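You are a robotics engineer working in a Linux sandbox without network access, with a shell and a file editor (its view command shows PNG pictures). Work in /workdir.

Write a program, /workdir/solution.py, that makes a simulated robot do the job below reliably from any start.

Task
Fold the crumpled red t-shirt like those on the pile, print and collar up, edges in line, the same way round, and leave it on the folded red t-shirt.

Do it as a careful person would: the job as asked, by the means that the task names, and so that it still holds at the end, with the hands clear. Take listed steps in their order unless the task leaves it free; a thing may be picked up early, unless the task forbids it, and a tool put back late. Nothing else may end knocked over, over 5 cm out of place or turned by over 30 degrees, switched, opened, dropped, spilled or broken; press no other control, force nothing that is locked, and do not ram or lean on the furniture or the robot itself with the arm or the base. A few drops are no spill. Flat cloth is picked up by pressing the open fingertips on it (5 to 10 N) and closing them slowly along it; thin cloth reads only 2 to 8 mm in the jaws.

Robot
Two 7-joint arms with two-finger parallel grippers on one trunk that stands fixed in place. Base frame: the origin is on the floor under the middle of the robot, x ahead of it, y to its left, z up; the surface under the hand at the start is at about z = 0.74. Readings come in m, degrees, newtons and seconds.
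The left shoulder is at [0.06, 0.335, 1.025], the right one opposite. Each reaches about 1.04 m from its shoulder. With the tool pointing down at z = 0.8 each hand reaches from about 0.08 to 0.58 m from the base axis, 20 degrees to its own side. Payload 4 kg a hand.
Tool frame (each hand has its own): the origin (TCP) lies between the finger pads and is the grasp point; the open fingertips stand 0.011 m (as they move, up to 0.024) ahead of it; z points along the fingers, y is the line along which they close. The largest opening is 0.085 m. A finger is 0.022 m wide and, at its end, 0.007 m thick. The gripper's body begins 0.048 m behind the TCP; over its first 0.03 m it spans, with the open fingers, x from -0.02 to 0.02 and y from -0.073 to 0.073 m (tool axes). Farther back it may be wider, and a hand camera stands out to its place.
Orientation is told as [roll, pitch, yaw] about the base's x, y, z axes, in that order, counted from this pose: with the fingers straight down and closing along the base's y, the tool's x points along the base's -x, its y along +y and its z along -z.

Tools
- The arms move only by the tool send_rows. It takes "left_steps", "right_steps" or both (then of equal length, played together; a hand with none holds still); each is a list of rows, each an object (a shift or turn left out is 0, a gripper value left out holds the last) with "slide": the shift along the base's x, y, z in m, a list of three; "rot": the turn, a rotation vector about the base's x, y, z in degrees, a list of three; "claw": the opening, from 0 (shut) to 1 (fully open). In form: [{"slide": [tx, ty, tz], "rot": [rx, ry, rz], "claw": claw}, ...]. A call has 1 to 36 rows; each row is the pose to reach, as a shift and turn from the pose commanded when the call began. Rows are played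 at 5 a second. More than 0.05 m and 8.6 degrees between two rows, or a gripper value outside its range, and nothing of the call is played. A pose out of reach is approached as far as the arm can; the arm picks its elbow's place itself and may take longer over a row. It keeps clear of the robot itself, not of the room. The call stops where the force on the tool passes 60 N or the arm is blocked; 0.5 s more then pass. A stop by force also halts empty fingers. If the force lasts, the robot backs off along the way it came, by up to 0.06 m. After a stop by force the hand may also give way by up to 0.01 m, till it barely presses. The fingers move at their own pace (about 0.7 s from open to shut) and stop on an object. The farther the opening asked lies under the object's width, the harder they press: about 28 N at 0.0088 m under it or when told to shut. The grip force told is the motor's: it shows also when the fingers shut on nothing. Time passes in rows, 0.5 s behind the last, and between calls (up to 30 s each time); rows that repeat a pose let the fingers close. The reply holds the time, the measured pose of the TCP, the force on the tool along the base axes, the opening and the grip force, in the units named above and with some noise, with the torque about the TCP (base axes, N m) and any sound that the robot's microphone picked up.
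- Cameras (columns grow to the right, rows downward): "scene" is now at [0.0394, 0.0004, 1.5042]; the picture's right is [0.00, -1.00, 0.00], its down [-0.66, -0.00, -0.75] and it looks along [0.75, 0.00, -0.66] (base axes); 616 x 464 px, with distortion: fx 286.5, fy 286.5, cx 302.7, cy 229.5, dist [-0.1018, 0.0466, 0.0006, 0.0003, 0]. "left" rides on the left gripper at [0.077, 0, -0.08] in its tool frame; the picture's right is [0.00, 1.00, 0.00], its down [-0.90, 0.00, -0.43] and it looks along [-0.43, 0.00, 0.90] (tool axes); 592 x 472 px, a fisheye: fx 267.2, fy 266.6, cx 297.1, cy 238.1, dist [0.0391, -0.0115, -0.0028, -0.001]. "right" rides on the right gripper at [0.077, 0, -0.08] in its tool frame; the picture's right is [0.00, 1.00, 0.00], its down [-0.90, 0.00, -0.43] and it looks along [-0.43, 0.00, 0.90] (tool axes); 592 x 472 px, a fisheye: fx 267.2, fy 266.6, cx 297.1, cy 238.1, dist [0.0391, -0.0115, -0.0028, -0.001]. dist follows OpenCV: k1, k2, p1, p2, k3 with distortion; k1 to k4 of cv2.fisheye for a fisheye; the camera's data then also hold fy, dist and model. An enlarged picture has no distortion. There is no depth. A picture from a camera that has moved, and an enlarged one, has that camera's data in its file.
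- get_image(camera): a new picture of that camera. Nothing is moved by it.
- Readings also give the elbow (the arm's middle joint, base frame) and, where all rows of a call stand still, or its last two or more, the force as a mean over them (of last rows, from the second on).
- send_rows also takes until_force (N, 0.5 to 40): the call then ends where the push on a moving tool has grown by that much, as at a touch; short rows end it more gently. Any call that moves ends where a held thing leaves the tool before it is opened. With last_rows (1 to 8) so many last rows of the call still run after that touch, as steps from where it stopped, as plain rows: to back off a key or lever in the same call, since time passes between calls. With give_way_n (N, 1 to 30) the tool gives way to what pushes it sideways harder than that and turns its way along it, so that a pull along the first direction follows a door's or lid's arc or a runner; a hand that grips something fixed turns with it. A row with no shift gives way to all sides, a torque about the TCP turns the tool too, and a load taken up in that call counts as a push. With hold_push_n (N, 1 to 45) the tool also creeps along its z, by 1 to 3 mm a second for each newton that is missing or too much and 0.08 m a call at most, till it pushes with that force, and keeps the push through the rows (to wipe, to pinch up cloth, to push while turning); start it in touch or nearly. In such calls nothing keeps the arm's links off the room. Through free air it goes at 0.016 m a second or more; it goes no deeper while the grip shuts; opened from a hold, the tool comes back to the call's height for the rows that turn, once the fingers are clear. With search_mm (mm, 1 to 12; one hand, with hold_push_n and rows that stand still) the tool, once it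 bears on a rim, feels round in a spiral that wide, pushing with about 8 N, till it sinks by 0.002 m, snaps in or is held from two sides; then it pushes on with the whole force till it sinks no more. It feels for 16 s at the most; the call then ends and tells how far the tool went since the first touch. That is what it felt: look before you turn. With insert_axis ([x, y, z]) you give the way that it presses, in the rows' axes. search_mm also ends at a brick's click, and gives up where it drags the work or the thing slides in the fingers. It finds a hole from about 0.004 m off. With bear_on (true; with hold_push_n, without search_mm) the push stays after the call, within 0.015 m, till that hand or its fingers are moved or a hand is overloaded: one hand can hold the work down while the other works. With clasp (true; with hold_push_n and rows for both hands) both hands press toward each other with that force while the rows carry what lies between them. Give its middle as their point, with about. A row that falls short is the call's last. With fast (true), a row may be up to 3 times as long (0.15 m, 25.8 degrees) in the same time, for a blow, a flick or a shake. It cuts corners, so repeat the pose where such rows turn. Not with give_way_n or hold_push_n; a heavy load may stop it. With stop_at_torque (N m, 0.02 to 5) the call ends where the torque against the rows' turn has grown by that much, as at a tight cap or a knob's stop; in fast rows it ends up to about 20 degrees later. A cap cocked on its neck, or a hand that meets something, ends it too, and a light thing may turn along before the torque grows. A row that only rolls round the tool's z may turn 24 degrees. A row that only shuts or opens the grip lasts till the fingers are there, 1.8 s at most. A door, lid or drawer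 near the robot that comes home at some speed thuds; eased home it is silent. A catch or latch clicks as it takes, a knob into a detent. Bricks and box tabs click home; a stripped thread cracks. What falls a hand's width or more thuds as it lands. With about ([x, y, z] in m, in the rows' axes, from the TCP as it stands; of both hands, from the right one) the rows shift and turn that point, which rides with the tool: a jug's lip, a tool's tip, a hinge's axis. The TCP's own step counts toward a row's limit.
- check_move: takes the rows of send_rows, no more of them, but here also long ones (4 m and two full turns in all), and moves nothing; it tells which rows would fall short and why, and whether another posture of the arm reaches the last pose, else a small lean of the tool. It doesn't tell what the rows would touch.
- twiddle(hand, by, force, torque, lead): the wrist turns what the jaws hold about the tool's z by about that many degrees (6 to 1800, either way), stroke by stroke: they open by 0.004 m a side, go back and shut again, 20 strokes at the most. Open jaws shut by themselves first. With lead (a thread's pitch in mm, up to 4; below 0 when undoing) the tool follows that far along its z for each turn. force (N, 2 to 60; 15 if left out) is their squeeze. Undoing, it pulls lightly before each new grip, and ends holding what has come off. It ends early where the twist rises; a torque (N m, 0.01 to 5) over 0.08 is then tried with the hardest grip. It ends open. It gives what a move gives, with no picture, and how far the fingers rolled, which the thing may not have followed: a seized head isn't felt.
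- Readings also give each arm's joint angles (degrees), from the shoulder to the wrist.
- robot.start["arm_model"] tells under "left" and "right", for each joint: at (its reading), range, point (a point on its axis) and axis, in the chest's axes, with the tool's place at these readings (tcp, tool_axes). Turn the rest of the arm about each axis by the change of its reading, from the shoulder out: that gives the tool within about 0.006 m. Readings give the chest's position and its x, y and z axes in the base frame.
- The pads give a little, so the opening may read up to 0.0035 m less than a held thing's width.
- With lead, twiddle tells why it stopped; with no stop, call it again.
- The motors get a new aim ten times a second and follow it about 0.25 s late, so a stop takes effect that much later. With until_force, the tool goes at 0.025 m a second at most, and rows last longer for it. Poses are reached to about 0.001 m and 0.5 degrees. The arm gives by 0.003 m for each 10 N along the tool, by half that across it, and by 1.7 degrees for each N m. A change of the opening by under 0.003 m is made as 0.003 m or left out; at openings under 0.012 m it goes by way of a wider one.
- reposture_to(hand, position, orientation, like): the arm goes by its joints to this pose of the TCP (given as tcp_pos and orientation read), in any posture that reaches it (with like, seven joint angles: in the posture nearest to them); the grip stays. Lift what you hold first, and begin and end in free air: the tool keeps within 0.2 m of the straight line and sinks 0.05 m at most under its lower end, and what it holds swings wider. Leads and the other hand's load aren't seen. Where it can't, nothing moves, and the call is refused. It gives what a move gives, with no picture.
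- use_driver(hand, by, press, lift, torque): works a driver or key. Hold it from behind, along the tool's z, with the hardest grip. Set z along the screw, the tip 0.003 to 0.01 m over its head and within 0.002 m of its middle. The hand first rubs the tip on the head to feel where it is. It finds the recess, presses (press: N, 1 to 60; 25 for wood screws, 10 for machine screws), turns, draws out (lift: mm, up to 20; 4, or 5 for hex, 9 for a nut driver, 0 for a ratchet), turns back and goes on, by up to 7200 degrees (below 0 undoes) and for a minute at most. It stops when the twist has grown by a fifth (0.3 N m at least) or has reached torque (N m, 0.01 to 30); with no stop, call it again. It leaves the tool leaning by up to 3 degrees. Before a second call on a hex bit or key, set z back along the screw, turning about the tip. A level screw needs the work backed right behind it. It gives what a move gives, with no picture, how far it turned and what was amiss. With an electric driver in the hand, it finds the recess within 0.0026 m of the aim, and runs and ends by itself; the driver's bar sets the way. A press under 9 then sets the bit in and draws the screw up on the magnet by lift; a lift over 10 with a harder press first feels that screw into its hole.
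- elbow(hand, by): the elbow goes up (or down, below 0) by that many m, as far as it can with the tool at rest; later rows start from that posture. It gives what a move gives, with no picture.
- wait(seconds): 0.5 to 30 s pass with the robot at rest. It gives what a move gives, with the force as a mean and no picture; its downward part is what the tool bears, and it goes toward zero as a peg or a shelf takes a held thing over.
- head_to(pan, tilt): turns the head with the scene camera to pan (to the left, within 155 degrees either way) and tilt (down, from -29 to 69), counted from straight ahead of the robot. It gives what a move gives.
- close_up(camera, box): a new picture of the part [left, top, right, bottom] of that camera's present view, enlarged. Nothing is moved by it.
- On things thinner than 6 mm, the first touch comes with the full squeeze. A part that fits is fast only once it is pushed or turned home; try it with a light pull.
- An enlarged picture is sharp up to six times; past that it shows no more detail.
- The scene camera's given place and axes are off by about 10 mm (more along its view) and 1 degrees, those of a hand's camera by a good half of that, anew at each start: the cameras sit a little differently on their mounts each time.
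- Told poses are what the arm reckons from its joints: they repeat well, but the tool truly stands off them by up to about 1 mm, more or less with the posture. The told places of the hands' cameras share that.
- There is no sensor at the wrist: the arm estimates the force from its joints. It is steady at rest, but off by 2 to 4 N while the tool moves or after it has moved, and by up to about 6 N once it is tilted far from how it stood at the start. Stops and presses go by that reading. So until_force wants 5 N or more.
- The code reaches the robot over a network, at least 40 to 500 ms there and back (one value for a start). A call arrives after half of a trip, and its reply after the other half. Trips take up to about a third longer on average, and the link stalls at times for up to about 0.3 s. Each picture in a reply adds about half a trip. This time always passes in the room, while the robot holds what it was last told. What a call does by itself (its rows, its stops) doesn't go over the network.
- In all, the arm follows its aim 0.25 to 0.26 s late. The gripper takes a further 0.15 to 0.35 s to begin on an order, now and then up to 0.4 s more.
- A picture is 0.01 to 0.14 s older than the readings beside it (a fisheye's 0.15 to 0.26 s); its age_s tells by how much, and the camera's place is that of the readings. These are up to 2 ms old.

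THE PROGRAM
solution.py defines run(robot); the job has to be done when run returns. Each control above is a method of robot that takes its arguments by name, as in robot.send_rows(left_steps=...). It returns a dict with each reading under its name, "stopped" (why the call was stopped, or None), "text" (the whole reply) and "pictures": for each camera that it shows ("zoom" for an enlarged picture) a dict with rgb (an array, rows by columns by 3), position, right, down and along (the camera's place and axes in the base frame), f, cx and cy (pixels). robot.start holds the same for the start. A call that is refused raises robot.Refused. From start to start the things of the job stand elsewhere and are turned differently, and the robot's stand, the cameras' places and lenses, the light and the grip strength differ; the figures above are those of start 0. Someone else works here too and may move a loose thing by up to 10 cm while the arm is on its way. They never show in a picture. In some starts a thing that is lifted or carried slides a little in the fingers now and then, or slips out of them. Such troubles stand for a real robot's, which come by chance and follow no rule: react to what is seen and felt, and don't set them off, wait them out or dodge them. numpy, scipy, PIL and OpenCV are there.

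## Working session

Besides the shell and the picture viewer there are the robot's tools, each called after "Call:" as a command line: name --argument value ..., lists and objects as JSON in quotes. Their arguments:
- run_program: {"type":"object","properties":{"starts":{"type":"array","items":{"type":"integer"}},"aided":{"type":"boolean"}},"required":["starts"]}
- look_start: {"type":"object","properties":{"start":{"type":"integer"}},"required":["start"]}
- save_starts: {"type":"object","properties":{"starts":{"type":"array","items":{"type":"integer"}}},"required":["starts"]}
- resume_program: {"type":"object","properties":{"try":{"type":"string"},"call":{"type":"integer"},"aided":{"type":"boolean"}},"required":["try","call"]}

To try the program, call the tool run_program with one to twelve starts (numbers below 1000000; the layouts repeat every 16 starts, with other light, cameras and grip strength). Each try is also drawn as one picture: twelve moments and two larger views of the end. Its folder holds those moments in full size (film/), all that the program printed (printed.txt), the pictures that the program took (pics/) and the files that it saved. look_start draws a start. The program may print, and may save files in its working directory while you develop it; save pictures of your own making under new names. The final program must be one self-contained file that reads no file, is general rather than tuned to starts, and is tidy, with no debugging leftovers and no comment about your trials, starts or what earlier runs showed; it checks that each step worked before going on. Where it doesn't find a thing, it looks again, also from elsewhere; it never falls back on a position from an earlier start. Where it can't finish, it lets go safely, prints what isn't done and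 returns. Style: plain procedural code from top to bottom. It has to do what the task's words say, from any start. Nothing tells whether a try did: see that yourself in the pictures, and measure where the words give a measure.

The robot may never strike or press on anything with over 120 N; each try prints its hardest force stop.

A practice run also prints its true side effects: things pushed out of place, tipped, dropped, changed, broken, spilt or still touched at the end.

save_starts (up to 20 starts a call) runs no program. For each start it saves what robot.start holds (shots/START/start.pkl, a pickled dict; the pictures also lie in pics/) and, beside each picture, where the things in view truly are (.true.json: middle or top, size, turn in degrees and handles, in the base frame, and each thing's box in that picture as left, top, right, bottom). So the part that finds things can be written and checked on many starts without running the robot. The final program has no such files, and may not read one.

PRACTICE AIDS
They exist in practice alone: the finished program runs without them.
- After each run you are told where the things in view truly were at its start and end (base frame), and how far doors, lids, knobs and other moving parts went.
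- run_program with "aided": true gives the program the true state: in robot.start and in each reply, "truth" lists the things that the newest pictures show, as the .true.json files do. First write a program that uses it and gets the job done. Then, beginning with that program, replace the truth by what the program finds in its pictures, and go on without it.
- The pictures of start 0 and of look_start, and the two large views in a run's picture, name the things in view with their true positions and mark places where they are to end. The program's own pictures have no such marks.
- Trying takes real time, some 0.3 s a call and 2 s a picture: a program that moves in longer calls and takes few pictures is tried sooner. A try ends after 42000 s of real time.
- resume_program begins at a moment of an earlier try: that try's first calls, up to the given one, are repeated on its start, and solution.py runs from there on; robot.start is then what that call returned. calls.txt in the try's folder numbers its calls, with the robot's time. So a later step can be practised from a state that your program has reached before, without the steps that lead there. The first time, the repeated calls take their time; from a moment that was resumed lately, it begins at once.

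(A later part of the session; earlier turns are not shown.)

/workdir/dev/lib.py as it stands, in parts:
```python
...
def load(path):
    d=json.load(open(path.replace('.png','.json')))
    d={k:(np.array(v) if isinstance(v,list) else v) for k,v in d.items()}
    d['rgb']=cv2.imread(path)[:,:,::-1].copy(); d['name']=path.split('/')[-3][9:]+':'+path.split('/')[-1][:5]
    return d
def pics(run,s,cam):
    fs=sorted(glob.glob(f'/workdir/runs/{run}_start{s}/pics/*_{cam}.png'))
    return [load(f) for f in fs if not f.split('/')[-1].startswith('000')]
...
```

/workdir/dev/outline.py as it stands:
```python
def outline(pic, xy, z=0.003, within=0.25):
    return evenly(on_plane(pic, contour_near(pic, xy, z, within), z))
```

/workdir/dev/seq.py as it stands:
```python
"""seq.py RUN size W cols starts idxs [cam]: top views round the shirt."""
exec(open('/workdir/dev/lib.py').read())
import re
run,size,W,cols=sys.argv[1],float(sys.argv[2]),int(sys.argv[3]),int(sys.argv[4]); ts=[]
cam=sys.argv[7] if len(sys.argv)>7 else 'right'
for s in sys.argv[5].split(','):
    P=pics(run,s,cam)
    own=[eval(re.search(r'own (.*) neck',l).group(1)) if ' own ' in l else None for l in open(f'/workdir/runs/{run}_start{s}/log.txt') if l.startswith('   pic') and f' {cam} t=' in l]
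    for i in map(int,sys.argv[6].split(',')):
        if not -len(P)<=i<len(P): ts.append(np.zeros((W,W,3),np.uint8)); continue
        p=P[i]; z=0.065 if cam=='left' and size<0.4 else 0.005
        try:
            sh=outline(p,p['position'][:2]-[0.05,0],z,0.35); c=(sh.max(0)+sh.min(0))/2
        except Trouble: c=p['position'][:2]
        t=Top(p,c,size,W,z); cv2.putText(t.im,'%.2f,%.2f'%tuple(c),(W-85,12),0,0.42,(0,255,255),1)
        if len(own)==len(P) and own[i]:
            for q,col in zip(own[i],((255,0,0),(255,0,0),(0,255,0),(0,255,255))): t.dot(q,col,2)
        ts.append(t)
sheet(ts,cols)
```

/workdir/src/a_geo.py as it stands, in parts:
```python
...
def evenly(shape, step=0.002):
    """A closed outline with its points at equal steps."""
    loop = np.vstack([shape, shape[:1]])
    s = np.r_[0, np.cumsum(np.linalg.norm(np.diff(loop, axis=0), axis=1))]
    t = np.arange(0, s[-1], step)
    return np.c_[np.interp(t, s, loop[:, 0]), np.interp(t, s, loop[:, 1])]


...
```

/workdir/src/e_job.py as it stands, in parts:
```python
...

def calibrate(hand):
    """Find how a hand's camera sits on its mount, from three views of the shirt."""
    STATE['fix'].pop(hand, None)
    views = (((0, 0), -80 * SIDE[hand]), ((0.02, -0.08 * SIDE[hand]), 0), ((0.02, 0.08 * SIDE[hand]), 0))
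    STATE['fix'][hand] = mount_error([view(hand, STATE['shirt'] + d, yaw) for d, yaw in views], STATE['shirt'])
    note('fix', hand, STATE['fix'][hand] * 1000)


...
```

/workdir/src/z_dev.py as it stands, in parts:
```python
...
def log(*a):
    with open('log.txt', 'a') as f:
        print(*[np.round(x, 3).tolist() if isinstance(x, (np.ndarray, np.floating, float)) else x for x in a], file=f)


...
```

```bash
cd /workdir/dev && cat kin.py mock.py t10.py; grep -n "" ../runs/023_start80/calls.txt | sed -n 74,82p | cut -c1-900
```

```text
import numpy as np, pickle
from scipy.spatial.transform import Rotation
from scipy.optimize import least_squares
DOWN = np.diag([-1.0, 1.0, -1.0])
def turn(yaw=0.0, pitch=0.0, roll=0.0):
    return Rotation.from_euler('xyz', [roll, pitch, yaw], degrees=True)
st=pickle.load(open('/workdir/shots/0/start.pkl','rb'))
M=st['arm_model']; CH=np.array(st['chest position'])
def rot(a,t):
    K=np.array([[0,-a[2],a[1]],[a[2],0,-a[0]],[-a[1],a[0],0]])
    return np.eye(3)+np.sin(t)*K+(1-np.cos(t))*K@K
def fk(h,q,full=False):
    m=M[h]; R=np.eye(3); t=np.zeros(3); pts=[];ax=[]
    for i in range(7):
        a=np.array(m['axis'][i]); a=a/np.linalg.norm(a); p=np.array(m['point'][i])
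        pts.append(R@p+t+CH); ax.append(R@a)
        Ri=rot(a,np.radians(q[i]-m['at'][i]))
        t=t+R@(p-Ri@p); R=R@Ri
    P=R@np.array(m['tcp'])+t+CH; A=R@np.array(m['tool_axes']).T
    return (P,A,np.array(pts),np.array(ax)) if full else (P,A)
def ik(h,p,r,q0,it=60,margin=2):
    lim=np.array(M[h]['range'],float); q=np.array(q0,float); T=r.as_matrix()@DOWN
    for _ in range(it):
        P,A,pts,ax=fk(h,q,True)
        e=np.r_[p-P,0.3*Rotation.from_matrix(T@A.T).as_rotvec()]
        if np.linalg.norm(e)<1e-3: break
        J=np.vstack([np.cross(ax,P-pts).T,0.3*ax.T])
        free=np.ones(7,bool)
        for k in range(3):
            Jf=J*free
            dq=np.degrees(Jf.T@np.linalg.solve(Jf@Jf.T+1e-3*np.eye(6),e))
            dq*=min(1,15/np.abs(dq).max())
            bad=((q+dq<lim[:,0]+margin)|(q+dq>lim[:,1]-margin))&free
            if not bad.any(): break
            q[bad]=np.clip(q+dq,lim[:,0]+margin,lim[:,1]-margin)[bad]
            free&=~bad
        q=np.clip(q+dq*free,lim[:,0]+margin,lim[:,1]-margin)
    return q,np.linalg.norm(e)
if __name__=='__main__':
    print(fk('right',[-20.8, 55.1, -39.9, 90.0, 42.8, 51.0, 145.0]))
    for h,q0 in (('right',[10,30,0,90,0,60,90]),('left',[10,30,0,90,0,60,90])):
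        print(h,fk(h,q0,True)[:3])
    for name,z,r in (('down',0.75,turn(-90)),('down',1.1,turn(-90)),('down',1.2,turn(-90)),('p45',0.75,turn(0,-45)*turn(-90)),('p45',1.3,turn(0,-45)*turn(-90)),('p45',1.4,turn(0,-45)*turn(-90)),('p90',1.4,turn(0,-90)*turn(-90))):
        print(name,z)
        for x in np.arange(1.0,0.15,-0.1):
            s=''
            for y in np.arange(0.6,-0.61,-0.1):
                a=np.degrees(np.arctan2(y+0.335,x-0.06))
                q,e=ik('right',np.array([x,y,z]),r,[a,30,0,90,0,50,60])
                s+=' #' if e<2e-3 else ' .'
            print('%.1f'%x,s)
"""Kinematic stand-in: checks row limits, reach and clearance with the local arm model."""
import sys, json, pickle, numpy as np, runpy, os
from scipy.spatial.transform import Rotation
sys.path.insert(0,'/workdir/dev')
import kin
def spheres(h,q):
    P,A,pts,ax=kin.fk(h,q,True)
    x,y,z=A.T; W=P-0.3095*z
    out=[]
    def seg(a,b,r,name,n=6):
        for t in np.linspace(0,1,n): out.append((a+(b-a)*t,r,name))
    seg(pts[1],pts[3],0.055,'upper'); seg(pts[3],W,0.05,'fore'); seg(W,P-0.11*z,0.047,'wrist')
    seg(P-0.065*z-0.045*y,P-0.065*z+0.045*y,0.024,'link',4); seg(P-0.04*z,P+0.012*z,0.016,'finger',3)
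    seg(P+0.077*x-0.09*z-0.03*y,P+0.077*x-0.09*z+0.03*y,0.025,'cam',3)
    return np.array([o[0] for o in out]),np.array([o[1] for o in out]),[o[2] for o in out]
class Mock:
    class Refused(Exception): pass
    def __init__(s,n,truth_fn=None):
        s.start=pickle.load(open(f'/workdir/shots/{n}/start.pkl','rb'))
        s.start['truth']=json.load(open(f'/workdir/shots/{n}/pics/000_scene.true.json'))['things']
        s.r=dict(s.start); s.tf=truth_fn; s.n=0; s.tag=''; s.polys=[]; s.err=np.array([0.004,-0.003,0.005,0.006,-0.005,0.007])
        s.R={h:Rotation.from_euler('xyz',s.r[h+'_orientation'],degrees=True) for h in('left','right')}
        s.P={h:np.array(s.r[h+'_tcp_pos']) for h in s.R}
        s.q={h:np.array(s.r[h+'_joint angles']) for h in s.R}
    def send_rows(s,**k):
        s.r=dict(s.r); s.r['text']=''; s.n+=1
        f=3 if k.get('fast') else 1
        hands=[h for h in s.R if k.get(h+'_steps')]
        n=len(k[hands[0]+'_steps']); assert n<=36 and all(len(k[h+'_steps'])==n for h in hands)
        P0,R0=dict(s.P),dict(s.R); notes={}
        def note(key,val,msg):
            if val>notes.get(key,(0,))[0]: notes[key]=(val,msg)
        for i in range(n):
            for h in hands:
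                row=k[h+'_steps'][i]
                p1=P0[h]+row.get('slide',[0,0,0]); r1=Rotation.from_rotvec(row.get('rot',[0,0,0]),degrees=True)*R0[h]
                assert np.linalg.norm(p1-s.P[h])<=0.05*f and np.degrees((r1*s.R[h].inv()).magnitude())<=8.6*f,(s.n,h,i)
                s.P[h],s.R[h]=p1,r1
                s.q[h],e=kin.ik(h,p1,r1,s.q[h])
                note('s'+h,e-0.004,f'SHORT {h} row {i} by {e:.3f} at {p1.round(3)} q={s.q[h].round()}')
                note('j'+h,abs(s.q[h][6])-160,f'J7 {h} row {i} q={s.q[h].round()}')
                if 'claw' in row: s.r[h+'_gripper_width']=max(0.004,row['claw']*0.085)
            a,b=spheres('left',s.q['left']),spheres('right',s.q['right'])
            D=np.linalg.norm(a[0][:,None]-b[0][None],axis=2)-a[1][:,None]-b[1][None]
            ia,ib=np.unravel_index(D.argmin(),D.shape)
            note('c',0.025-D.min(),f'CLOSE row {i} {D.min():.3f} {a[2][ia]}-{b[2][ib]}')
            for h,sp in (('left',a),('right',b)):
                z=np.array([p[2]-r-0.74 if nm!='finger' else 1 for p,r,nm in zip(*sp)])
                note('t'+h,0.015-z.min(),f'LOW {h} row {i} {z.min():.3f} {sp[2][z.argmin()]}')
        for v,msg in notes.values(): print('   call',s.n,s.tag,msg)
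        for h in hands:
            s.r[h+'_tcp_pos']=s.P[h].tolist(); s.r[h+'_orientation']=s.R[h].as_euler('xyz',degrees=True).tolist(); s.r[h+'_joint angles']=s.q[h].tolist()
        s.r['t']+=0.2*n+0.8
        return s.r
    def head_to(s,**k): return s.r
    def close_up(s,**k): return s.r
    def get_image(s,camera):
        import cam, cv2
        pic=dict(s.start['pictures'][camera])
        if camera!='scene':
            p0=s.start['pictures'][camera]; R0=Rotation.from_euler('xyz',s.start[camera+'_orientation'],degrees=True); D=s.R[camera]*R0.inv()
            for k in ('right','down','along'): pic[k]=D.apply(p0[k])
            pic['position']=s.P[camera]+D.apply(p0['position']-np.array(s.start[camera+'_tcp_pos']))
        ax=np.array([pic['right'],pic['down'],pic['along']]); n=Rotation.from_rotvec(s.err[3:]).as_matrix()@ax
        true=dict(pic,right=n[0],down=n[1],along=n[2],position=pic['position']+s.err[:3]@ax)
        im=np.zeros_like(pic['rgb']); im[:]=(80,92,85)
        for poly,z,col in s.polys:
            L=np.vstack([np.linspace(a,b,20) for a,b in zip(poly,np.roll(poly,-1,0))])
            uv=cam.project(true,np.c_[L,np.full(len(L),0.74+z)])
            cv2.fillPoly(im,[np.clip(uv*16,-1e6,1e6).round().astype(np.int32)],col,cv2.LINE_AA,4)
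        pic['rgb']=im; s.r=dict(s.r,pictures={camera:pic})
        return s.r
def tagged(G,m):
    play=G['play']
    def p(paths,tag='',**kw):
        m.tag=tag; return play(paths,tag=tag,**kw)
    G['play']=p
from mock import *
os.makedirs('/tmp/mk',exist_ok=True); os.chdir('/tmp/mk')
RED=(150,55,55)
class M2(Mock):
    def get_image(s,camera):
        keep=s.r; r=Mock.get_image(s,camera); s.r=keep
        return {'pictures':r['pictures']}
for n in [int(a) for a in sys.argv[1:]] or (1,3,4,5,8,0,9,12,13):
    g=runpy.run_path('/workdir/solution.py'); G=g['run'].__globals__
    m=M2(n); T=m.start['truth']; px,py,_=T[0]['top']; c=np.array(T[1]['centre'][:2]); tw=G['toward']; f=tw(T[0]['yaw']+90); l=G['left_of'](f)
    def rect(c,f,a,b): l=G['left_of'](f); return np.array([c+f*a*i/2+l*b*j/2 for i,j in((1,1),(1,-1),(-1,-1),(-1,1))])
    P=np.array([px,py]); e=px-0.25
    base=[(np.array([[e-0.18,-0.6],[e,-0.6],[e,0.9],[e-0.18,0.9]]),0,(200,200,210)),(rect(P,f,0.22,0.18),0.054,RED),(rect(P-f*0.03,f,0.1,0.09),0.054,(220,220,220))]
    d=G['unit'](np.array(T[1]['own_corners'][3][:2])-c)
    def put(p,z=0.005): m.polys=base+[(np.array(p),z,RED)]
    put([c+tw(G['heading'](d)+a)*r for a,r in ((-10,.135),(10,.135),(50,.09),(120,.1),(180,.11),(240,.1),(300,.09))])
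    def after(name,fn):
        o=G[name]
        def w(*a,**k):
            m.tag=name; r=o(*a,**k); fn(*a); m.tag='after '+name; return r
        G[name]=w
    S=G['STATE']
    def drawn(*a):
        e=S['shirt']+tw(100)*0.22; put([e+[0,.01],e+[.08,-.15],e+[.12,-.36],e+[.08,-.45],e+[-.04,-.3],e+[-.03,-.1]])
    after('draw_out',drawn)
    after('spread',lambda *a: put(S['place']+[0.21,0]+np.array([[0,0.05],[.11,.24],[.15,.15],[.27,.15],[.28,-.15],[.15,-.15],[.11,-.24],[0,-.05],[.022,-.025],[.022,.025]])))
    half=[(0.44,0.153),(0.187,0.157),(0.186,0.2),(0.109,0.24),(0.051,0.135),(0,0.052),(0.02,0.025)]
    sides={}
    def show(): put(S['place']+np.array(sides[1]+[(a,-b) for a,b in sides[-1][::-1]]),0.003)
    def flat(*a): sides[1]=list(half); sides[-1]=list(half); show()
    after('pull_collar',flat)
    def pulled(*a): S['place']=S['place']+[0.04,0]; show()
    after('tidy',pulled)
    def flipped(hand,*a):
        s=G['SIDE'][hand]
        sides[s]=[(0.44,0.076)]+half[1:] if sides[s][0][1]>0.1 else [(0.44,0.076),(0.02,0.085)]+half[-2:]
        show()
    after('flip',flipped)
    o=G['carry_out']
    def co(ways,*a,o=o,**k):
        o(ways,*a,**k)
        if len(ways)==2 and len(ways['left'])==10: put(rect(S['place']+[0.11,0],tw(0),0.215,0.18),0.012)
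    G['carry_out']=co
    after('deliver',lambda *a: put(rect(P,f,0.22,0.18),0.065) or m.polys.append((rect(P-f*0.03,f,0.1,0.09),0.065,(220,220,220))))
    print('start',n); open('log.txt','w').close()
    g['run'](m); print('  t',round(m.r['t']),'calls',m.n); os.rename('log.txt',f'log{n}.txt')
74:74 146.6 s get_image
75:75 150.0 s send_rows
76:76 152.4 s send_rows
77:77 155.0 s send_rows
78:78 157.6 s send_rows
79:79 158.7 s head_to
80:80 158.9 s get_image
81:81 161.3 s send_rows
82:82 161.4 s get_image
```

```bash
cd /workdir && python3 -c "
import pickle,numpy as np
for s in range(32):
    d=pickle.load(open(f'shots/{s}/start.pkl','rb'))
    print(s,np.round(d['left_joint angles']).astype(int).tolist(),np.round(d['left_tcp_pos'],2).tolist(),np.round(d['right_joint angles']).astype(int).tolist(),np.round(d['right_tcp_pos'],2).tolist())
print(d['arm_model']['left']['range'],d['arm_model']['right']['range'])
" | awk 'NR%2==0 || NR>32'; cd runs; for s in 80 81 82 83 84 85 86 87 88 92 94 95; do grep -m1 find_shirts 023_start$s/log.txt | grep -o "q=[-0-9,]*" | tr '\n' ' '; echo; done
```

```text
1 [1, 30, -33, 76, 16, 79, 146] [0.52, 0.16, 1.03] [-25, 18, -61, 87, 16, 84, 143] [0.42, -0.2, 1.09]
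3 [-11, 13, -42, 82, 9, 88, 150] [0.42, 0.19, 1.12] [-24, 18, -61, 86, 16, 86, 143] [0.42, -0.19, 1.09]
5 [-5, 29, 40, 75, -18, 82, -136] [0.5, 0.57, 1.04] [44, 17, 0, 79, 0, 84, 136] [0.38, -0.03, 1.08]
7 [-7, 18, -24, 83, 7, 81, 164] [0.48, 0.26, 1.07] [38, 11, -1, 78, 0, 91, 142] [0.37, -0.09, 1.13]
9 [6, 13, -23, 77, 5, 91, 152] [0.43, 0.17, 1.13] [-39, 34, -83, 81, 34, 94, 140] [0.47, -0.28, 1.09]
11 [23, 19, 48, 87, -14, 80, -155] [0.48, 0.41, 1.05] [35, 16, -10, 86, 3, 78, 135] [0.37, -0.04, 1.05]
13 [29, 16, 53, 91, -13, 80, -154] [0.45, 0.4, 1.06] [45, 18, 1, 73, 0, 90, 136] [0.38, -0.02, 1.11]
15 [61, 23, 90, 90, -23, 90, -152] [0.43, 0.33, 1.1] [19, 23, -20, 80, 8, 78, 141] [0.45, -0.08, 1.04]
17 [-10, 31, -49, 77, 23, 82, 143] [0.51, 0.18, 1.04] [-16, 18, -52, 88, 14, 81, 143] [0.42, -0.18, 1.07]
19 [0, 10, -25, 81, 4, 90, 156] [0.41, 0.2, 1.13] [-26, 32, -65, 84, 29, 82, 140] [0.49, -0.23, 1.03]
21 [6, 13, 27, 82, -6, 86, -159] [0.46, 0.43, 1.1] [38, 16, -6, 82, 2, 81, 136] [0.37, -0.04, 1.07]
23 [-34, 25, -63, 84, 22, 85, 150] [0.47, 0.27, 1.07] [-11, 30, -46, 78, 21, 81, 145] [0.51, -0.19, 1.04]
25 [8, 16, -25, 75, 6, 90, 148] [0.44, 0.15, 1.12] [-20, 29, -57, 80, 24, 84, 144] [0.5, -0.22, 1.05]
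27 [28, 22, 65, 84, -20, 86, -144] [0.46, 0.44, 1.08] [46, 21, -1, 83, 0, 76, 134] [0.38, -0.0, 1.03]
29 [8, 25, 48, 79, -18, 84, -141] [0.49, 0.5, 1.06] [47, 21, 0, 68, 0, 91, 133] [0.38, 0.01, 1.11]
31 [-45, 34, -102, 89, 33, 98, 126] [0.39, 0.25, 1.12] [8, 22, -32, 82, 11, 80, 140] [0.45, -0.11, 1.05]
[[-175.0, 175.0], [-126.0, 126.0], [-175.0, 175.0], [2.0, 145.0], [-175.0, 175.0], [-117.0, 117.0], [-175.0, 175.0]] [[-175.0, 175.0], [-126.0, 126.0], [-175.0, 175.0], [2.0, 145.0], [-175.0, 175.0], [-117.0, 117.0], [-175.0, 175.0]]
q=28,14,56,97,-12,76,31 q=6,10,29,96,-6,75,23 
q=16,11,40,97,-7,75,26 q=13,11,37,96,-6,75,25 
q=34,17,67,97,-16,77,36 q=13,11,37,96,-7,75,25 
q=12,11,36,97,-7,75,25 q=4,10,26,96,-5,75,23 
q=6,10,28,96,-5,75,23 q=18,12,43,97,-8,75,27 
q=-71,34,-88,94,34,85,-20 q=17,11,41,97,-8,75,26 
q=12,11,35,97,-6,75,24 q=12,11,35,96,-6,75,25 
q=119,-14,129,97,11,75,8 q=1,10,22,96,-4,74,21 
q=7,10,30,96,-6,75,24 q=3,10,25,96,-4,74,22 
q=35,17,68,97,-16,77,36 q=5,10,27,96,-5,75,23 
q=6,10,28,96,-5,74,23 q=14,11,39,96,-7,75,25 
q=-45,13,-34,95,7,75,10 q=9,10,32,97,-6,74,24 
```

```bash
cd /workdir/dev; for s in 81 84 85 88 94 95; do echo -n "$s: "; grep "^   pic" ../runs/023_start$s/log.txt | grep " right t=" | awk '{printf "%s ", $2}' | sed -e 's/view<//g' -e 's/<lay_flat//g' -e 's/calibrate/c/g'; echo; done; python3 seq.py 023 0.56 260 6 81,84,85,88,94,95 8,-7,-5,-4,-3,-1
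```

```text
81: choose_place look look look c c c look look look c c c look<fold_sides look<fold_sides look<fold_sides look<fold_sides look<fold_sides look<fold_hem look<deliver 
84: choose_place look look look c c c look look look c c c look<fold_sides look<fold_sides look<fold_sides look<fold_sides look<fold_sides look<fold_hem look<deliver 
85: choose_place look look look c c c look look look c c c look<fold_sides look<fold_sides look<fold_sides look<fold_sides look<fold_sides look<fold_hem look<deliver 
88: choose_place look look look c c c look look look c c c look<fold_sides look<fold_sides look<fold_sides look<fold_sides look<fold_sides look<fold_hem look<deliver 
94: choose_place look look look c c c look look look c c c look<fold_sides look<fold_sides look<fold_sides look<fold_sides look<fold_sides look<fold_hem look<deliver 
95: choose_place look look look c c c look look look c c c look<fold_sides look<fold_sides look<fold_sides look<fold_sides look<fold_sides look<fold_hem look<deliver 
```

View /tmp/m.png

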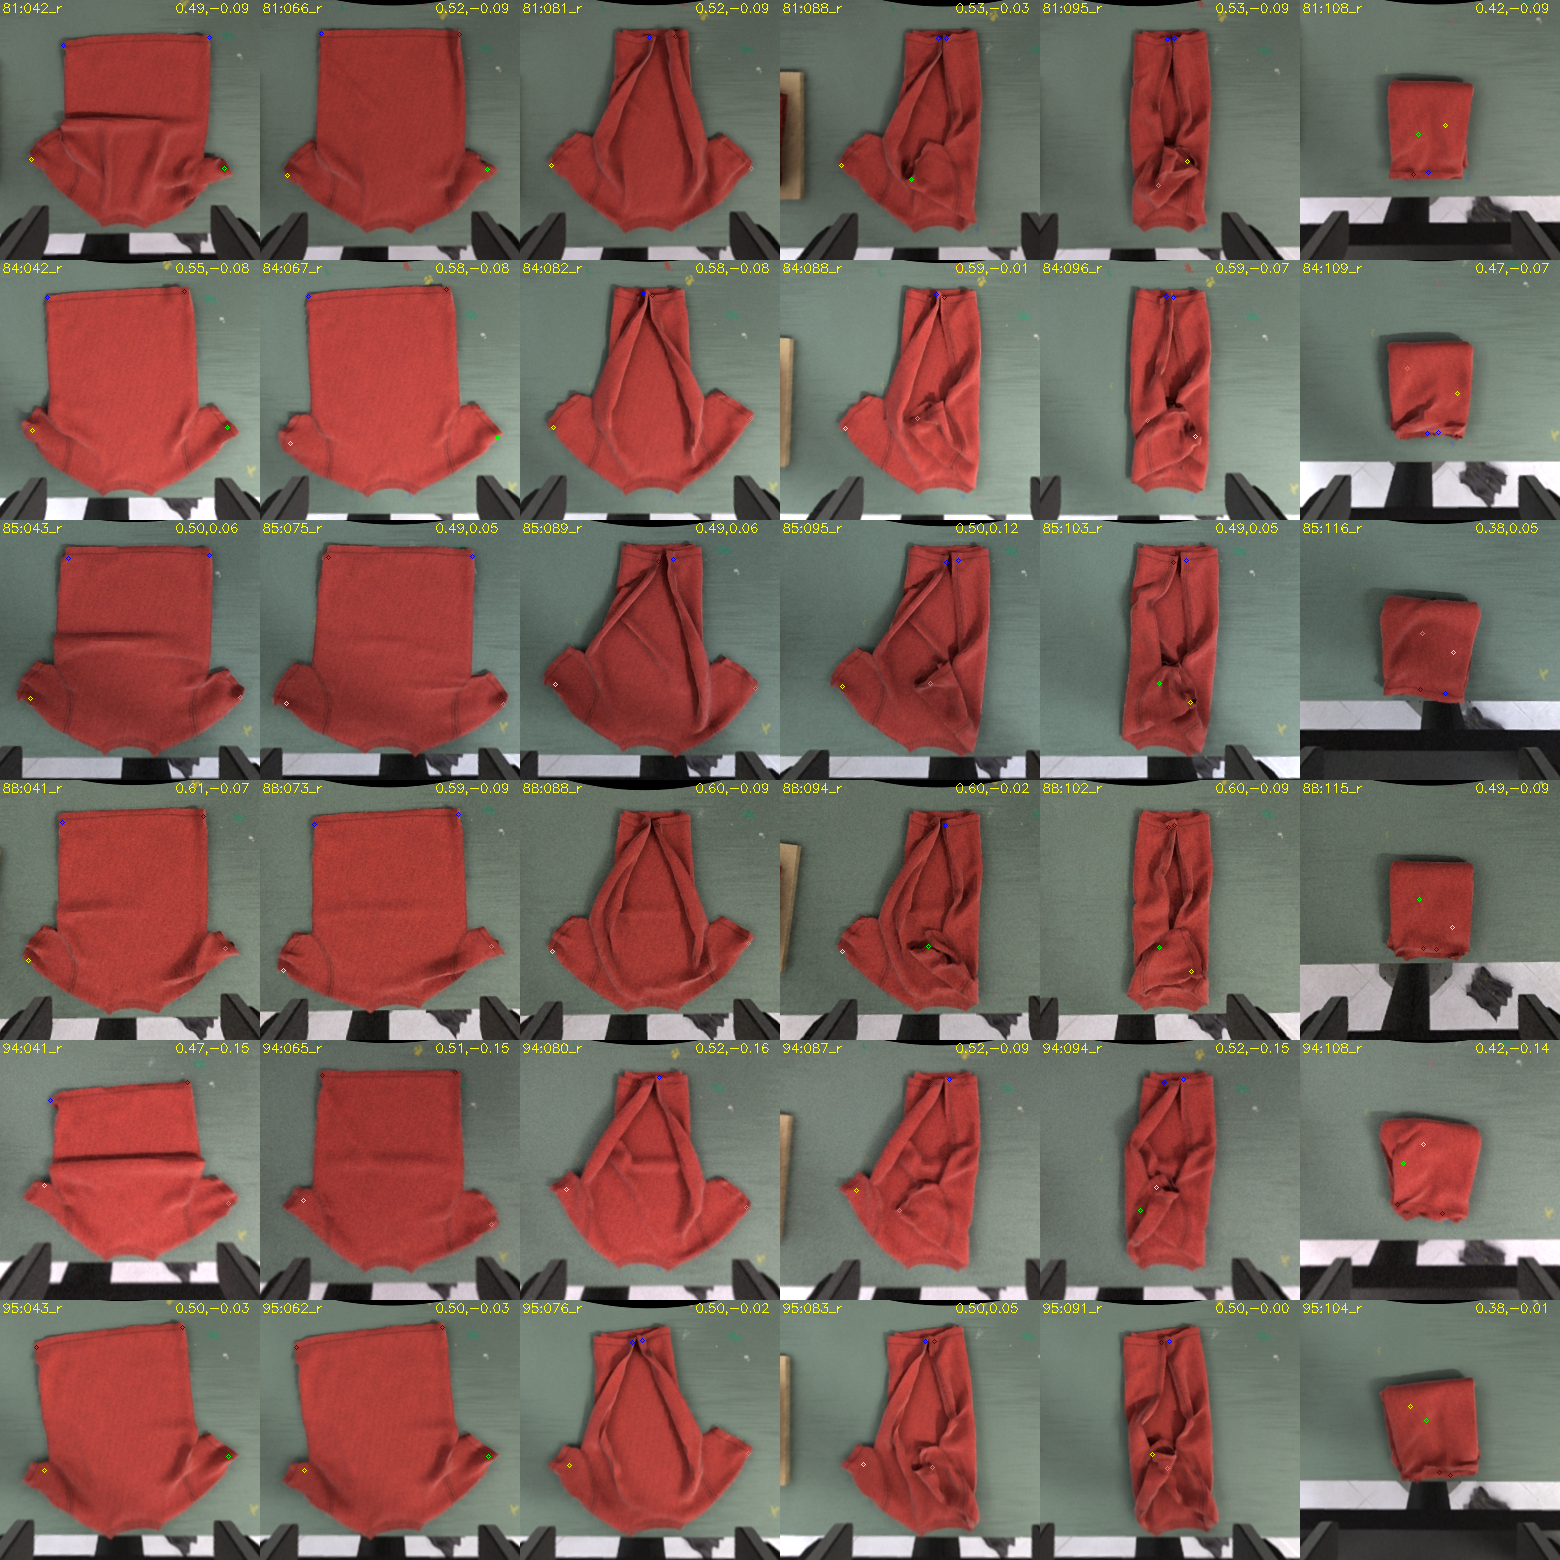

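```bash
cd /workdir/dev; python3 seq.py 023 0.5 520 3 85,94 -5,-3,-1; cd ../runs; for s in 81 84 85 88 94 95; do echo $s; grep -E "fold_hem\]|NOTE flip|pinch<flip" 023_start$s/log.txt | sed -e 's/real=[0-9]* //' -e 's/Fz=[-0-9.]* //g' -e 's/ q=[-0-9,]*//g' | awk '/NOTE flip/{printf "%s", $0; n=0; next} /flip/{n++; if(n==2) print " " $NF; next} {print}' | cut -c1-200; done
```

```text
81
NOTE flip hem right 0.403 0.126 0.0 w=0.0029
NOTE flip hem left 0.399 0.137 0.0 w=0.0285
NOTE flip sleeve right 0.169 0.174 35.614 w=0.0035
NOTE flip sleeve left 0.168 0.174 -33.874 w=0.0282
[pinch<pinch<fold_hem] t=157.9  | l 0.734 -0.041 0.066 93 4 -24 w=0.0314 | r 0.735 -0.155 0.066 88 1 22 w=0.0314
[pinch<pinch<fold_hem] t=161.4  | l 0.717 -0.040 0.007 93 1 -22 w=0.0032 | r 0.718 -0.153 0.008 88 1 22 w=0.0026
[carry_out<fold_hem] t=167.5  | l 0.309 -0.028 0.118 88 -0 -28 w=0.0304 | r 0.302 -0.142 0.119 88 -4 25 w=0.0294
[view<look<fold_hem] t=170.4  | r 0.443 -0.088 0.280 -0 -0 -0 w=0.0848 | l 0.420 0.440 0.280 0 -0 0 w=0.0365
84
NOTE flip hem right 0.409 0.134 0.0 w=0.0023
NOTE flip hem left 0.408 0.141 0.0 w=0.0284
NOTE flip sleeve right 0.167 0.182 38.924 w=0.0017
NOTE flip sleeve left 0.178 0.17 -33.728 w=0.0281
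[pinch<pinch<fold_hem] t=164.4  | l 0.800 -0.013 0.060 110 13 -30 w=0.0314 | r 0.801 -0.136 0.067 75 9 24 w=0.0314
[pinch<pinch<fold_hem] t=167.1  | l 0.786 -0.019 0.009 110 10 -28 w=0.0020 | r 0.784 -0.131 0.007 75 6 23 w=0.0023
[carry_out<fold_hem] t=173.5  | l 0.362 -0.019 0.119 90 -0 -28 w=0.0300 | r 0.364 -0.132 0.118 90 0 28 w=0.0290
[view<look<fold_hem] t=176.8  | r 0.504 -0.075 0.280 0 0 -0 w=0.0851 | l 0.420 0.439 0.280 0 -0 -0 w=0.0360
85
NOTE flip hem right 0.4 0.137 0.0 w=0.0025
NOTE flip hem left 0.402 0.137 0.0 w=0.0279
NOTE flip sleeve right 0.169 0.177 39.227 w=0.0025
NOTE flip sleeve left 0.17 0.183 -30.936 w=0.0283
[pinch<pinch<fold_hem] t=170.7  | l 0.705 0.086 0.068 86 -2 -22 w=0.0312 | r 0.706 -0.039 0.066 86 2 22 w=0.0308
[pinch<pinch<fold_hem] t=173.3  | l 0.688 0.089 0.008 86 -2 -22 w=0.0029 | r 0.688 -0.037 0.007 86 2 22 w=0.0025
[carry_out<fold_hem] t=180.1  | l 0.283 0.118 0.120 86 -6 -23 w=0.0296 | r 0.263 -0.006 0.118 86 -1 27 w=0.0293
[view<look<fold_hem] t=182.6  | r 0.411 0.049 0.280 0 0 0 w=0.0851 | l 0.421 0.440 0.281 0 -0 -0 w=0.0355
88
NOTE flip hem right 0.399 0.137 0.0 w=0.0029
NOTE flip hem left 0.402 0.14 0.0 w=0.0280
NOTE flip sleeve right 0.166 0.174 39.356 w=0.0024
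NOTE flip sleeve left 0.184 0.165 -33.415 w=0.0280
[pinch<pinch<fold_hem] t=170.1  | l 0.798 -0.036 0.045 -71 12 -33 w=0.0307 | r 0.802 -0.160 0.067 79 9 26 w=0.0312
[pinch<pinch<fold_hem] t=172.7  | l 0.787 -0.043 0.009 -72 11 -32 w=0.0029 | r 0.784 -0.155 0.007 79 5 25 w=0.0016
[carry_out<fold_hem] t=179.1  | l 0.373 -0.032 0.119 -91 -0 -28 w=0.0296 | r 0.370 -0.145 0.118 89 0 28 w=0.0296
[view<look<fold_hem] t=181.6  | r 0.508 -0.091 0.280 0 -0 -0 w=0.0848 | l 0.421 0.440 0.280 0 -0 -0 w=0.0355
94
NOTE flip hem right 0.394 0.13 0.0 w=0.0024
NOTE flip hem left 0.39 0.128 0.0 w=0.0281
NOTE flip sleeve right 0.157 0.182 37.457 w=0.0024
NOTE flip sleeve left 0.173 0.159 -36.135 w=0.0281
[pinch<pinch<fold_hem] t=153.6  | l 0.724 -0.106 0.065 96 5 -29 w=0.0307 | r 0.725 -0.220 0.065 86 1 22 w=0.0307
[pinch<pinch<fold_hem] t=157.0  | l 0.708 -0.106 0.008 96 3 -28 w=0.0019 | r 0.709 -0.219 0.007 87 2 22 w=0.0029
[carry_out<fold_hem] t=163.4  | l 0.322 -0.080 0.118 86 0 -28 w=0.0300 | r 0.307 -0.193 0.118 86 -4 25 w=0.0295
[view<look<fold_hem] t=166.1  | r 0.443 -0.144 0.280 0 -0 -0 w=0.0852 | l 0.420 0.441 0.280 -0 -0 0 w=0.0360
95
NOTE flip hem right 0.402 0.139 0.0 w=0.0024
NOTE flip hem left 0.399 0.139 0.0 w=0.0281
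NOTE flip sleeve right 0.167 0.173 38.65 w=0.0019
NOTE flip sleeve left 0.183 0.154 -36.041 w=0.0284
[pinch<pinch<fold_hem] t=138.0  | l 0.696 0.075 0.064 96 2 -22 w=0.0308 | r 0.711 -0.044 0.065 96 -3 22 w=0.0308
[pinch<pinch<fold_hem] t=140.6  | l 0.679 0.074 0.008 96 2 -22 w=0.0027 | r 0.695 -0.046 0.007 96 -3 22 w=0.0032
[carry_out<fold_hem] t=146.9  | l 0.267 0.032 0.119 96 -2 -26 w=0.0300 | r 0.277 -0.089 0.118 96 -5 22 w=0.0292
[view<look<fold_hem] t=149.9  | r 0.412 -0.017 0.280 0 0 0 w=0.0853 | l 0.420 0.440 0.280 0 -0 -0 w=0.0359
```

View /tmp/m.png

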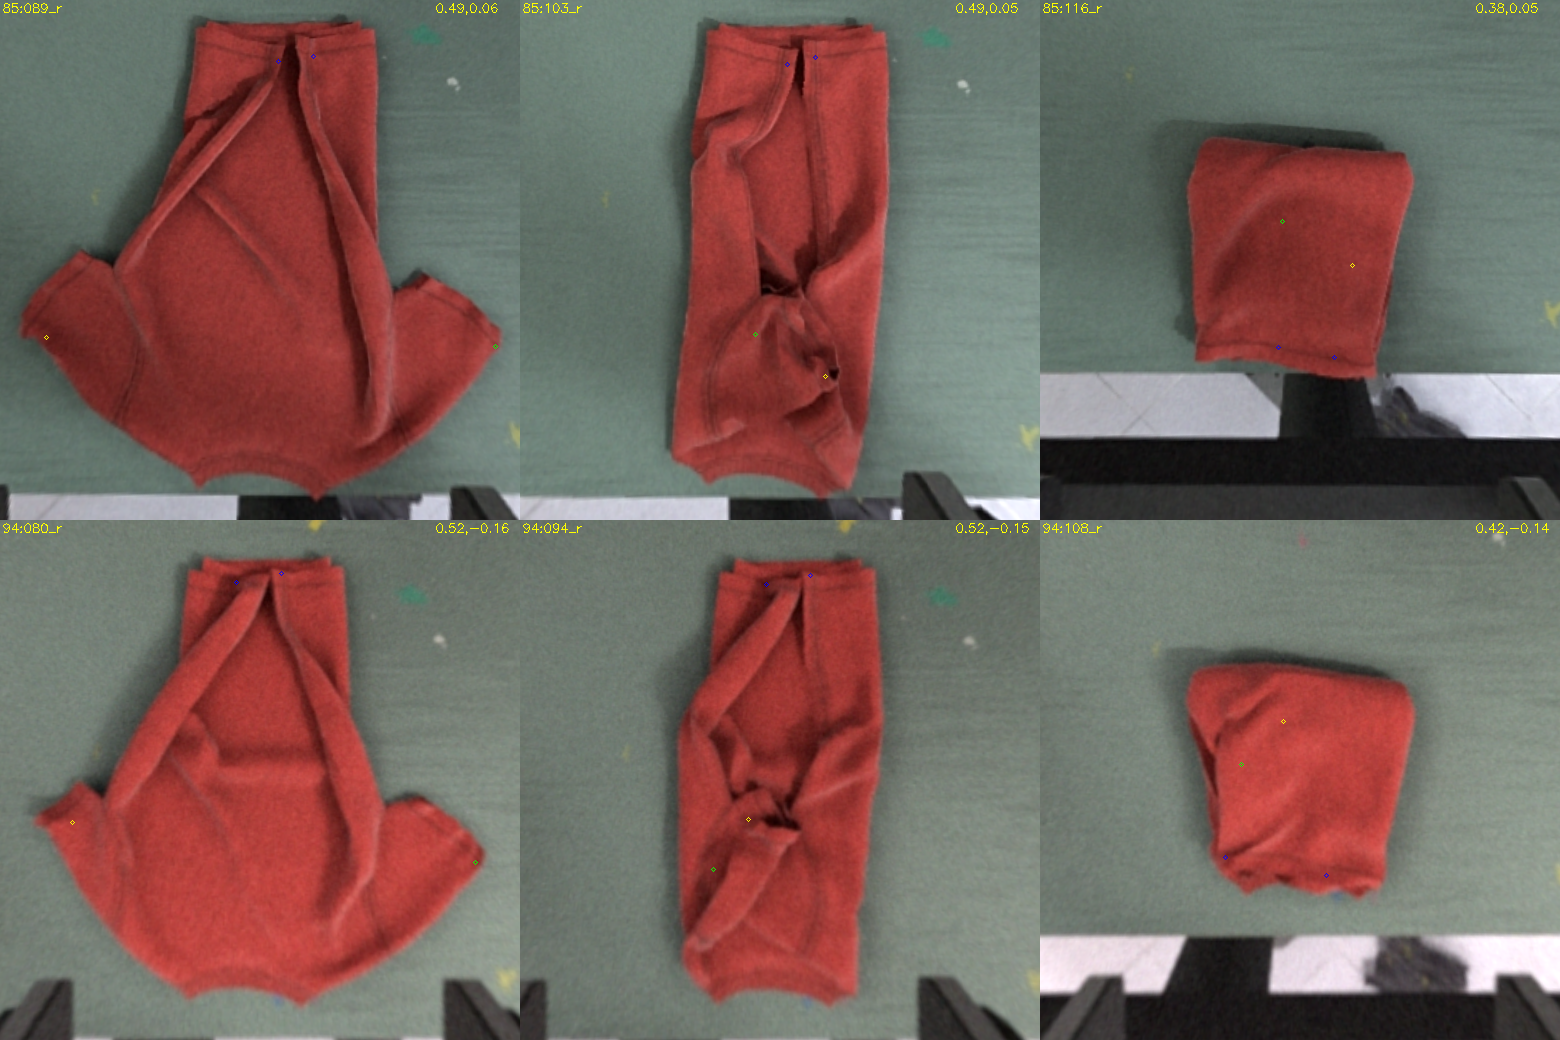

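```bash
cd /workdir/dev; python3 seq.py 023 0.62 220 7 83,86,92,82 9,10,11,12,13,14,15
```

```text
(no output)
```

View /tmp/m.png

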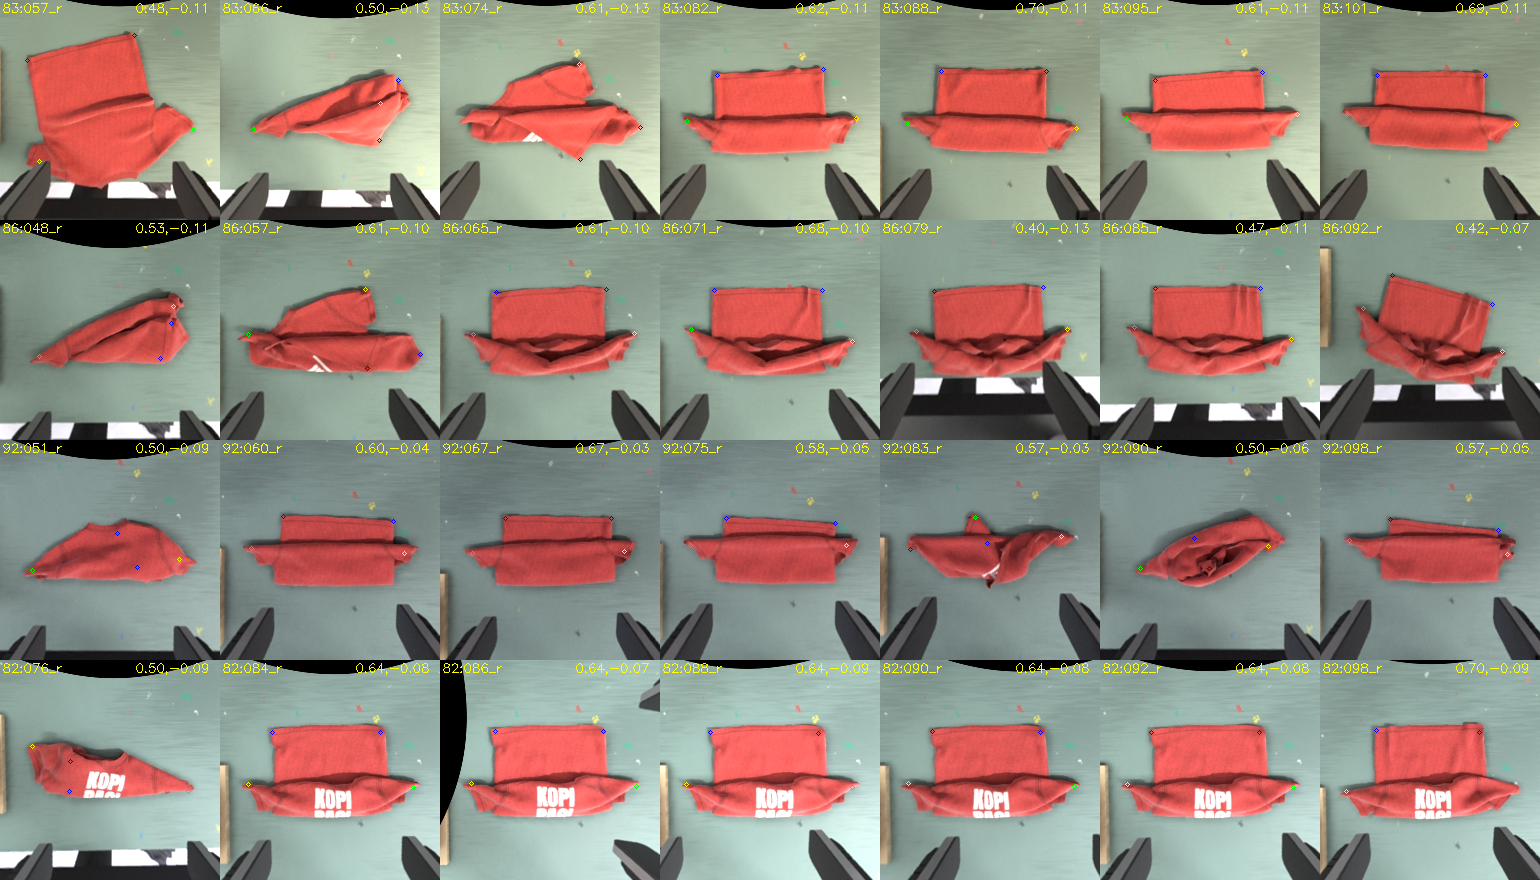

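```bash
cd /workdir/dev; ls ../runs | sed 's/_start/ /' | awk '{a[$1]=a[$1]" "$2} END{for(k in a) print k, a[k]}' | sort | tail -12; cat > t13.py <<'EOF'
exec(open('/workdir/dev/lib.py').read())
import re,os,pickle
out=[]
for d in sorted(glob.glob('/workdir/runs/0[12][0-9]_start*')):
    run,s=d.split('/')[-1].split('_start')
    if int(run)<17 or not os.path.exists(d+'/log.txt'): continue
    L=open(d+'/log.txt').read().split('\n')
    P=pics(run,s,'right'); k=-1; drawn=False; n=0
    for l in L:
        if l.startswith('[') and 'draw_out' in l.split(']')[0]: drawn=True
        if l.startswith('   pic') and ' right t=' in l:
            k+=1
            if drawn and ' own ' in l and k<len(P):
                drawn=False; n+=1
                own=np.array(eval(re.search(r'own (.*) neck',l).group(1)))
                p=P[k]
                try: sh=evenly(outline(p,p['position'][:2]-[0.05,0],0.008,0.35))
                except Trouble: continue
                out.append((run,s,k,n,sh,own))
pickle.dump(out,open('/tmp/drawn.pkl','wb'))
print(len(out),sum(o[3]==1 for o in out))
EOF
python3 t13.py; python3 seq.py 023 0.62 260 6 82,80 3,4,5,6,7,8
```

```text
011  6
012  6
013  6
015  16 17 19 20 21 22 24 25 27 28 30 31
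016  16 21 22
017  32 33 34 35 36 37 38 39 40 44 46 47
018  46
019  46
020  48 49 50 51 52 53 54 55 56 60 62 63
021  49
022  64 65 66 67 68 69 70 71 72 76 78 79
023  80 81 82 83 84 85 86 87 88 92 94 95
251 48
```

View /tmp/m.png

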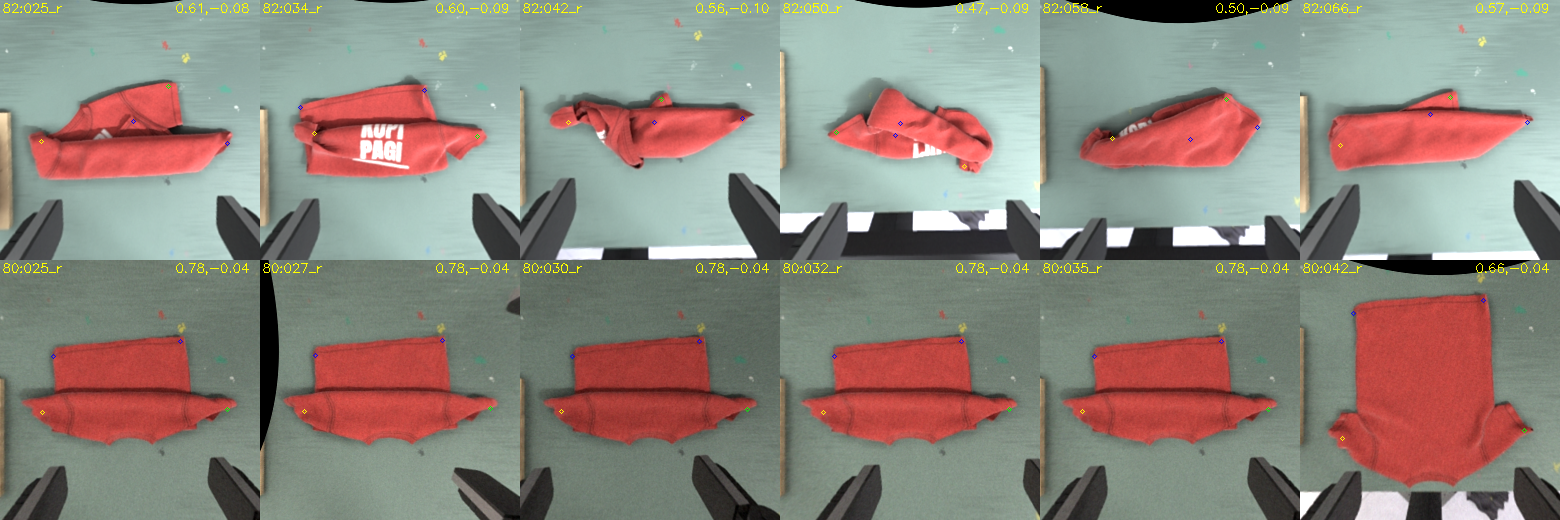

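```bash
cd /workdir/runs; for r in 002 003 004 005 006 007 008 009 010 011 012 013 014 015 016 017 018 019 020 021; do d=$(ls -d ${r}_* 2>/dev/null | head -1); [ -z "$d" ] && continue; echo -n "$d ($(ls -d ${r}_* | wc -l)): "; cat ${r}_*/log.txt 2>/dev/null | grep -o "^\[[^]]*\]" | tr -d '[]' | tr '<' '\n' | awk '!s[$0]++' | tr '\n' ' ' | cut -c1-330; echo; done; ls ../dev
```

```text
002_start1 (1): 
003_start1 (3): 
004_start1 (6): 
005_start1 (6): above pinch lift lay look stretch release 

006_start0 (3):  above pinch fold release park 

007_start0 (12): above pinch lift lay hang release fold park look over place turn 

008_start15 (1): 
009_start2 (1): 
010_start0 (12): start above pinch lift drag look hang lay  unroll near side fold half fold 

011_start6 (1): above pinch arc free  look 

012_start6 (1): look above pinch flip 

013_start6 (1): look above pinch flip park near half fold carry place free  

015_start16 (12): _run_code _run_module_as_main 

016_start16 (3): _run_code (np.float64(1.0990574792039483), array(0.63528064, 0.34853079 view (np.float64(1.086424040863573), array(0.49932106, 0.54352061 (np.float64(1.0890112161724117), array(0.51943892, 0.3442609  

017_start32 (12): find_shirts view pinch draw_out carry_out spread pull_hem 

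018_start46 (1):  carry_out view 

019_start46 (1):  carry_out view pinch pull_collar 

020_start48 (12): find_shirts view pinch draw_out carry_out spread pull_collar calibrate flip fold_sides fold_hem measure_pile deliver  

021_start49 (1): view calibrate pull_collar 

base.py
cam.py
core.py
e2.py
e3.py
e4.py
e5.py
e6.py
kin.py
lib.py
mk.sh
mock.py
mont.py
outline.py
ov.py
prim.py
r1.py
r2.py
see.py
seq.py
strip.py
t10.py
t11.py
t12.py
t13.py
t5.py
t6.py
t7.py
t8.py
t9.py
```

```bash
cd /workdir/runs; python3 - <<'EOF'
import cv2,glob,numpy as np
rows=[]
for d in [sorted(glob.glob(f'{r}_*'))[0] for r in ('004','005','007','010','017')]:
    fs=sorted(glob.glob(d+'/film/*'))[:12]
    ims=[cv2.resize(cv2.imread(f),(260,195)) for f in fs]
    for i in ims: cv2.putText(i,d,(2,12),0,0.4,(0,255,255),1)
    rows.append(np.hstack(ims[1::2]))
cv2.imwrite('/tmp/m.png',np.vstack(rows))
EOF
grep -n "def " ../dev/e[2-6].py | cut -c1-120 | head -50
```

```text
../dev/e2.py:1:def run(robot):
../dev/e3.py:1:def run(robot):
../dev/e3.py:47:    def both(x, z, lean):
../dev/e4.py:1:def run(robot):
../dev/e5.py:18:def corners():
../dev/e5.py:23:def hang_and_lay(yc, span, xfrom, xto, drop, slant=0.0, stretch=0.0):
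../dev/e5.py:24:    def two(x, z):
../dev/e5.py:39:def run(robot):
../dev/e6.py:18:def corners(cam='scene'):
../dev/e6.py:23:def need(ok, what):
../dev/e6.py:29:def pinch_twice(grips, claw=0.42):
../dev/e6.py:37:def arc(p, to, height, z, lean, n=8):
../dev/e6.py:42:def work(V):
../dev/e6.py:69:    def pair(x, z, span, lean=0.0, **kw):
../dev/e6.py:72:    def both(*pairs):
../dev/e6.py:146:    def over(dx, z):
../dev/e6.py:158:def run(robot):
```

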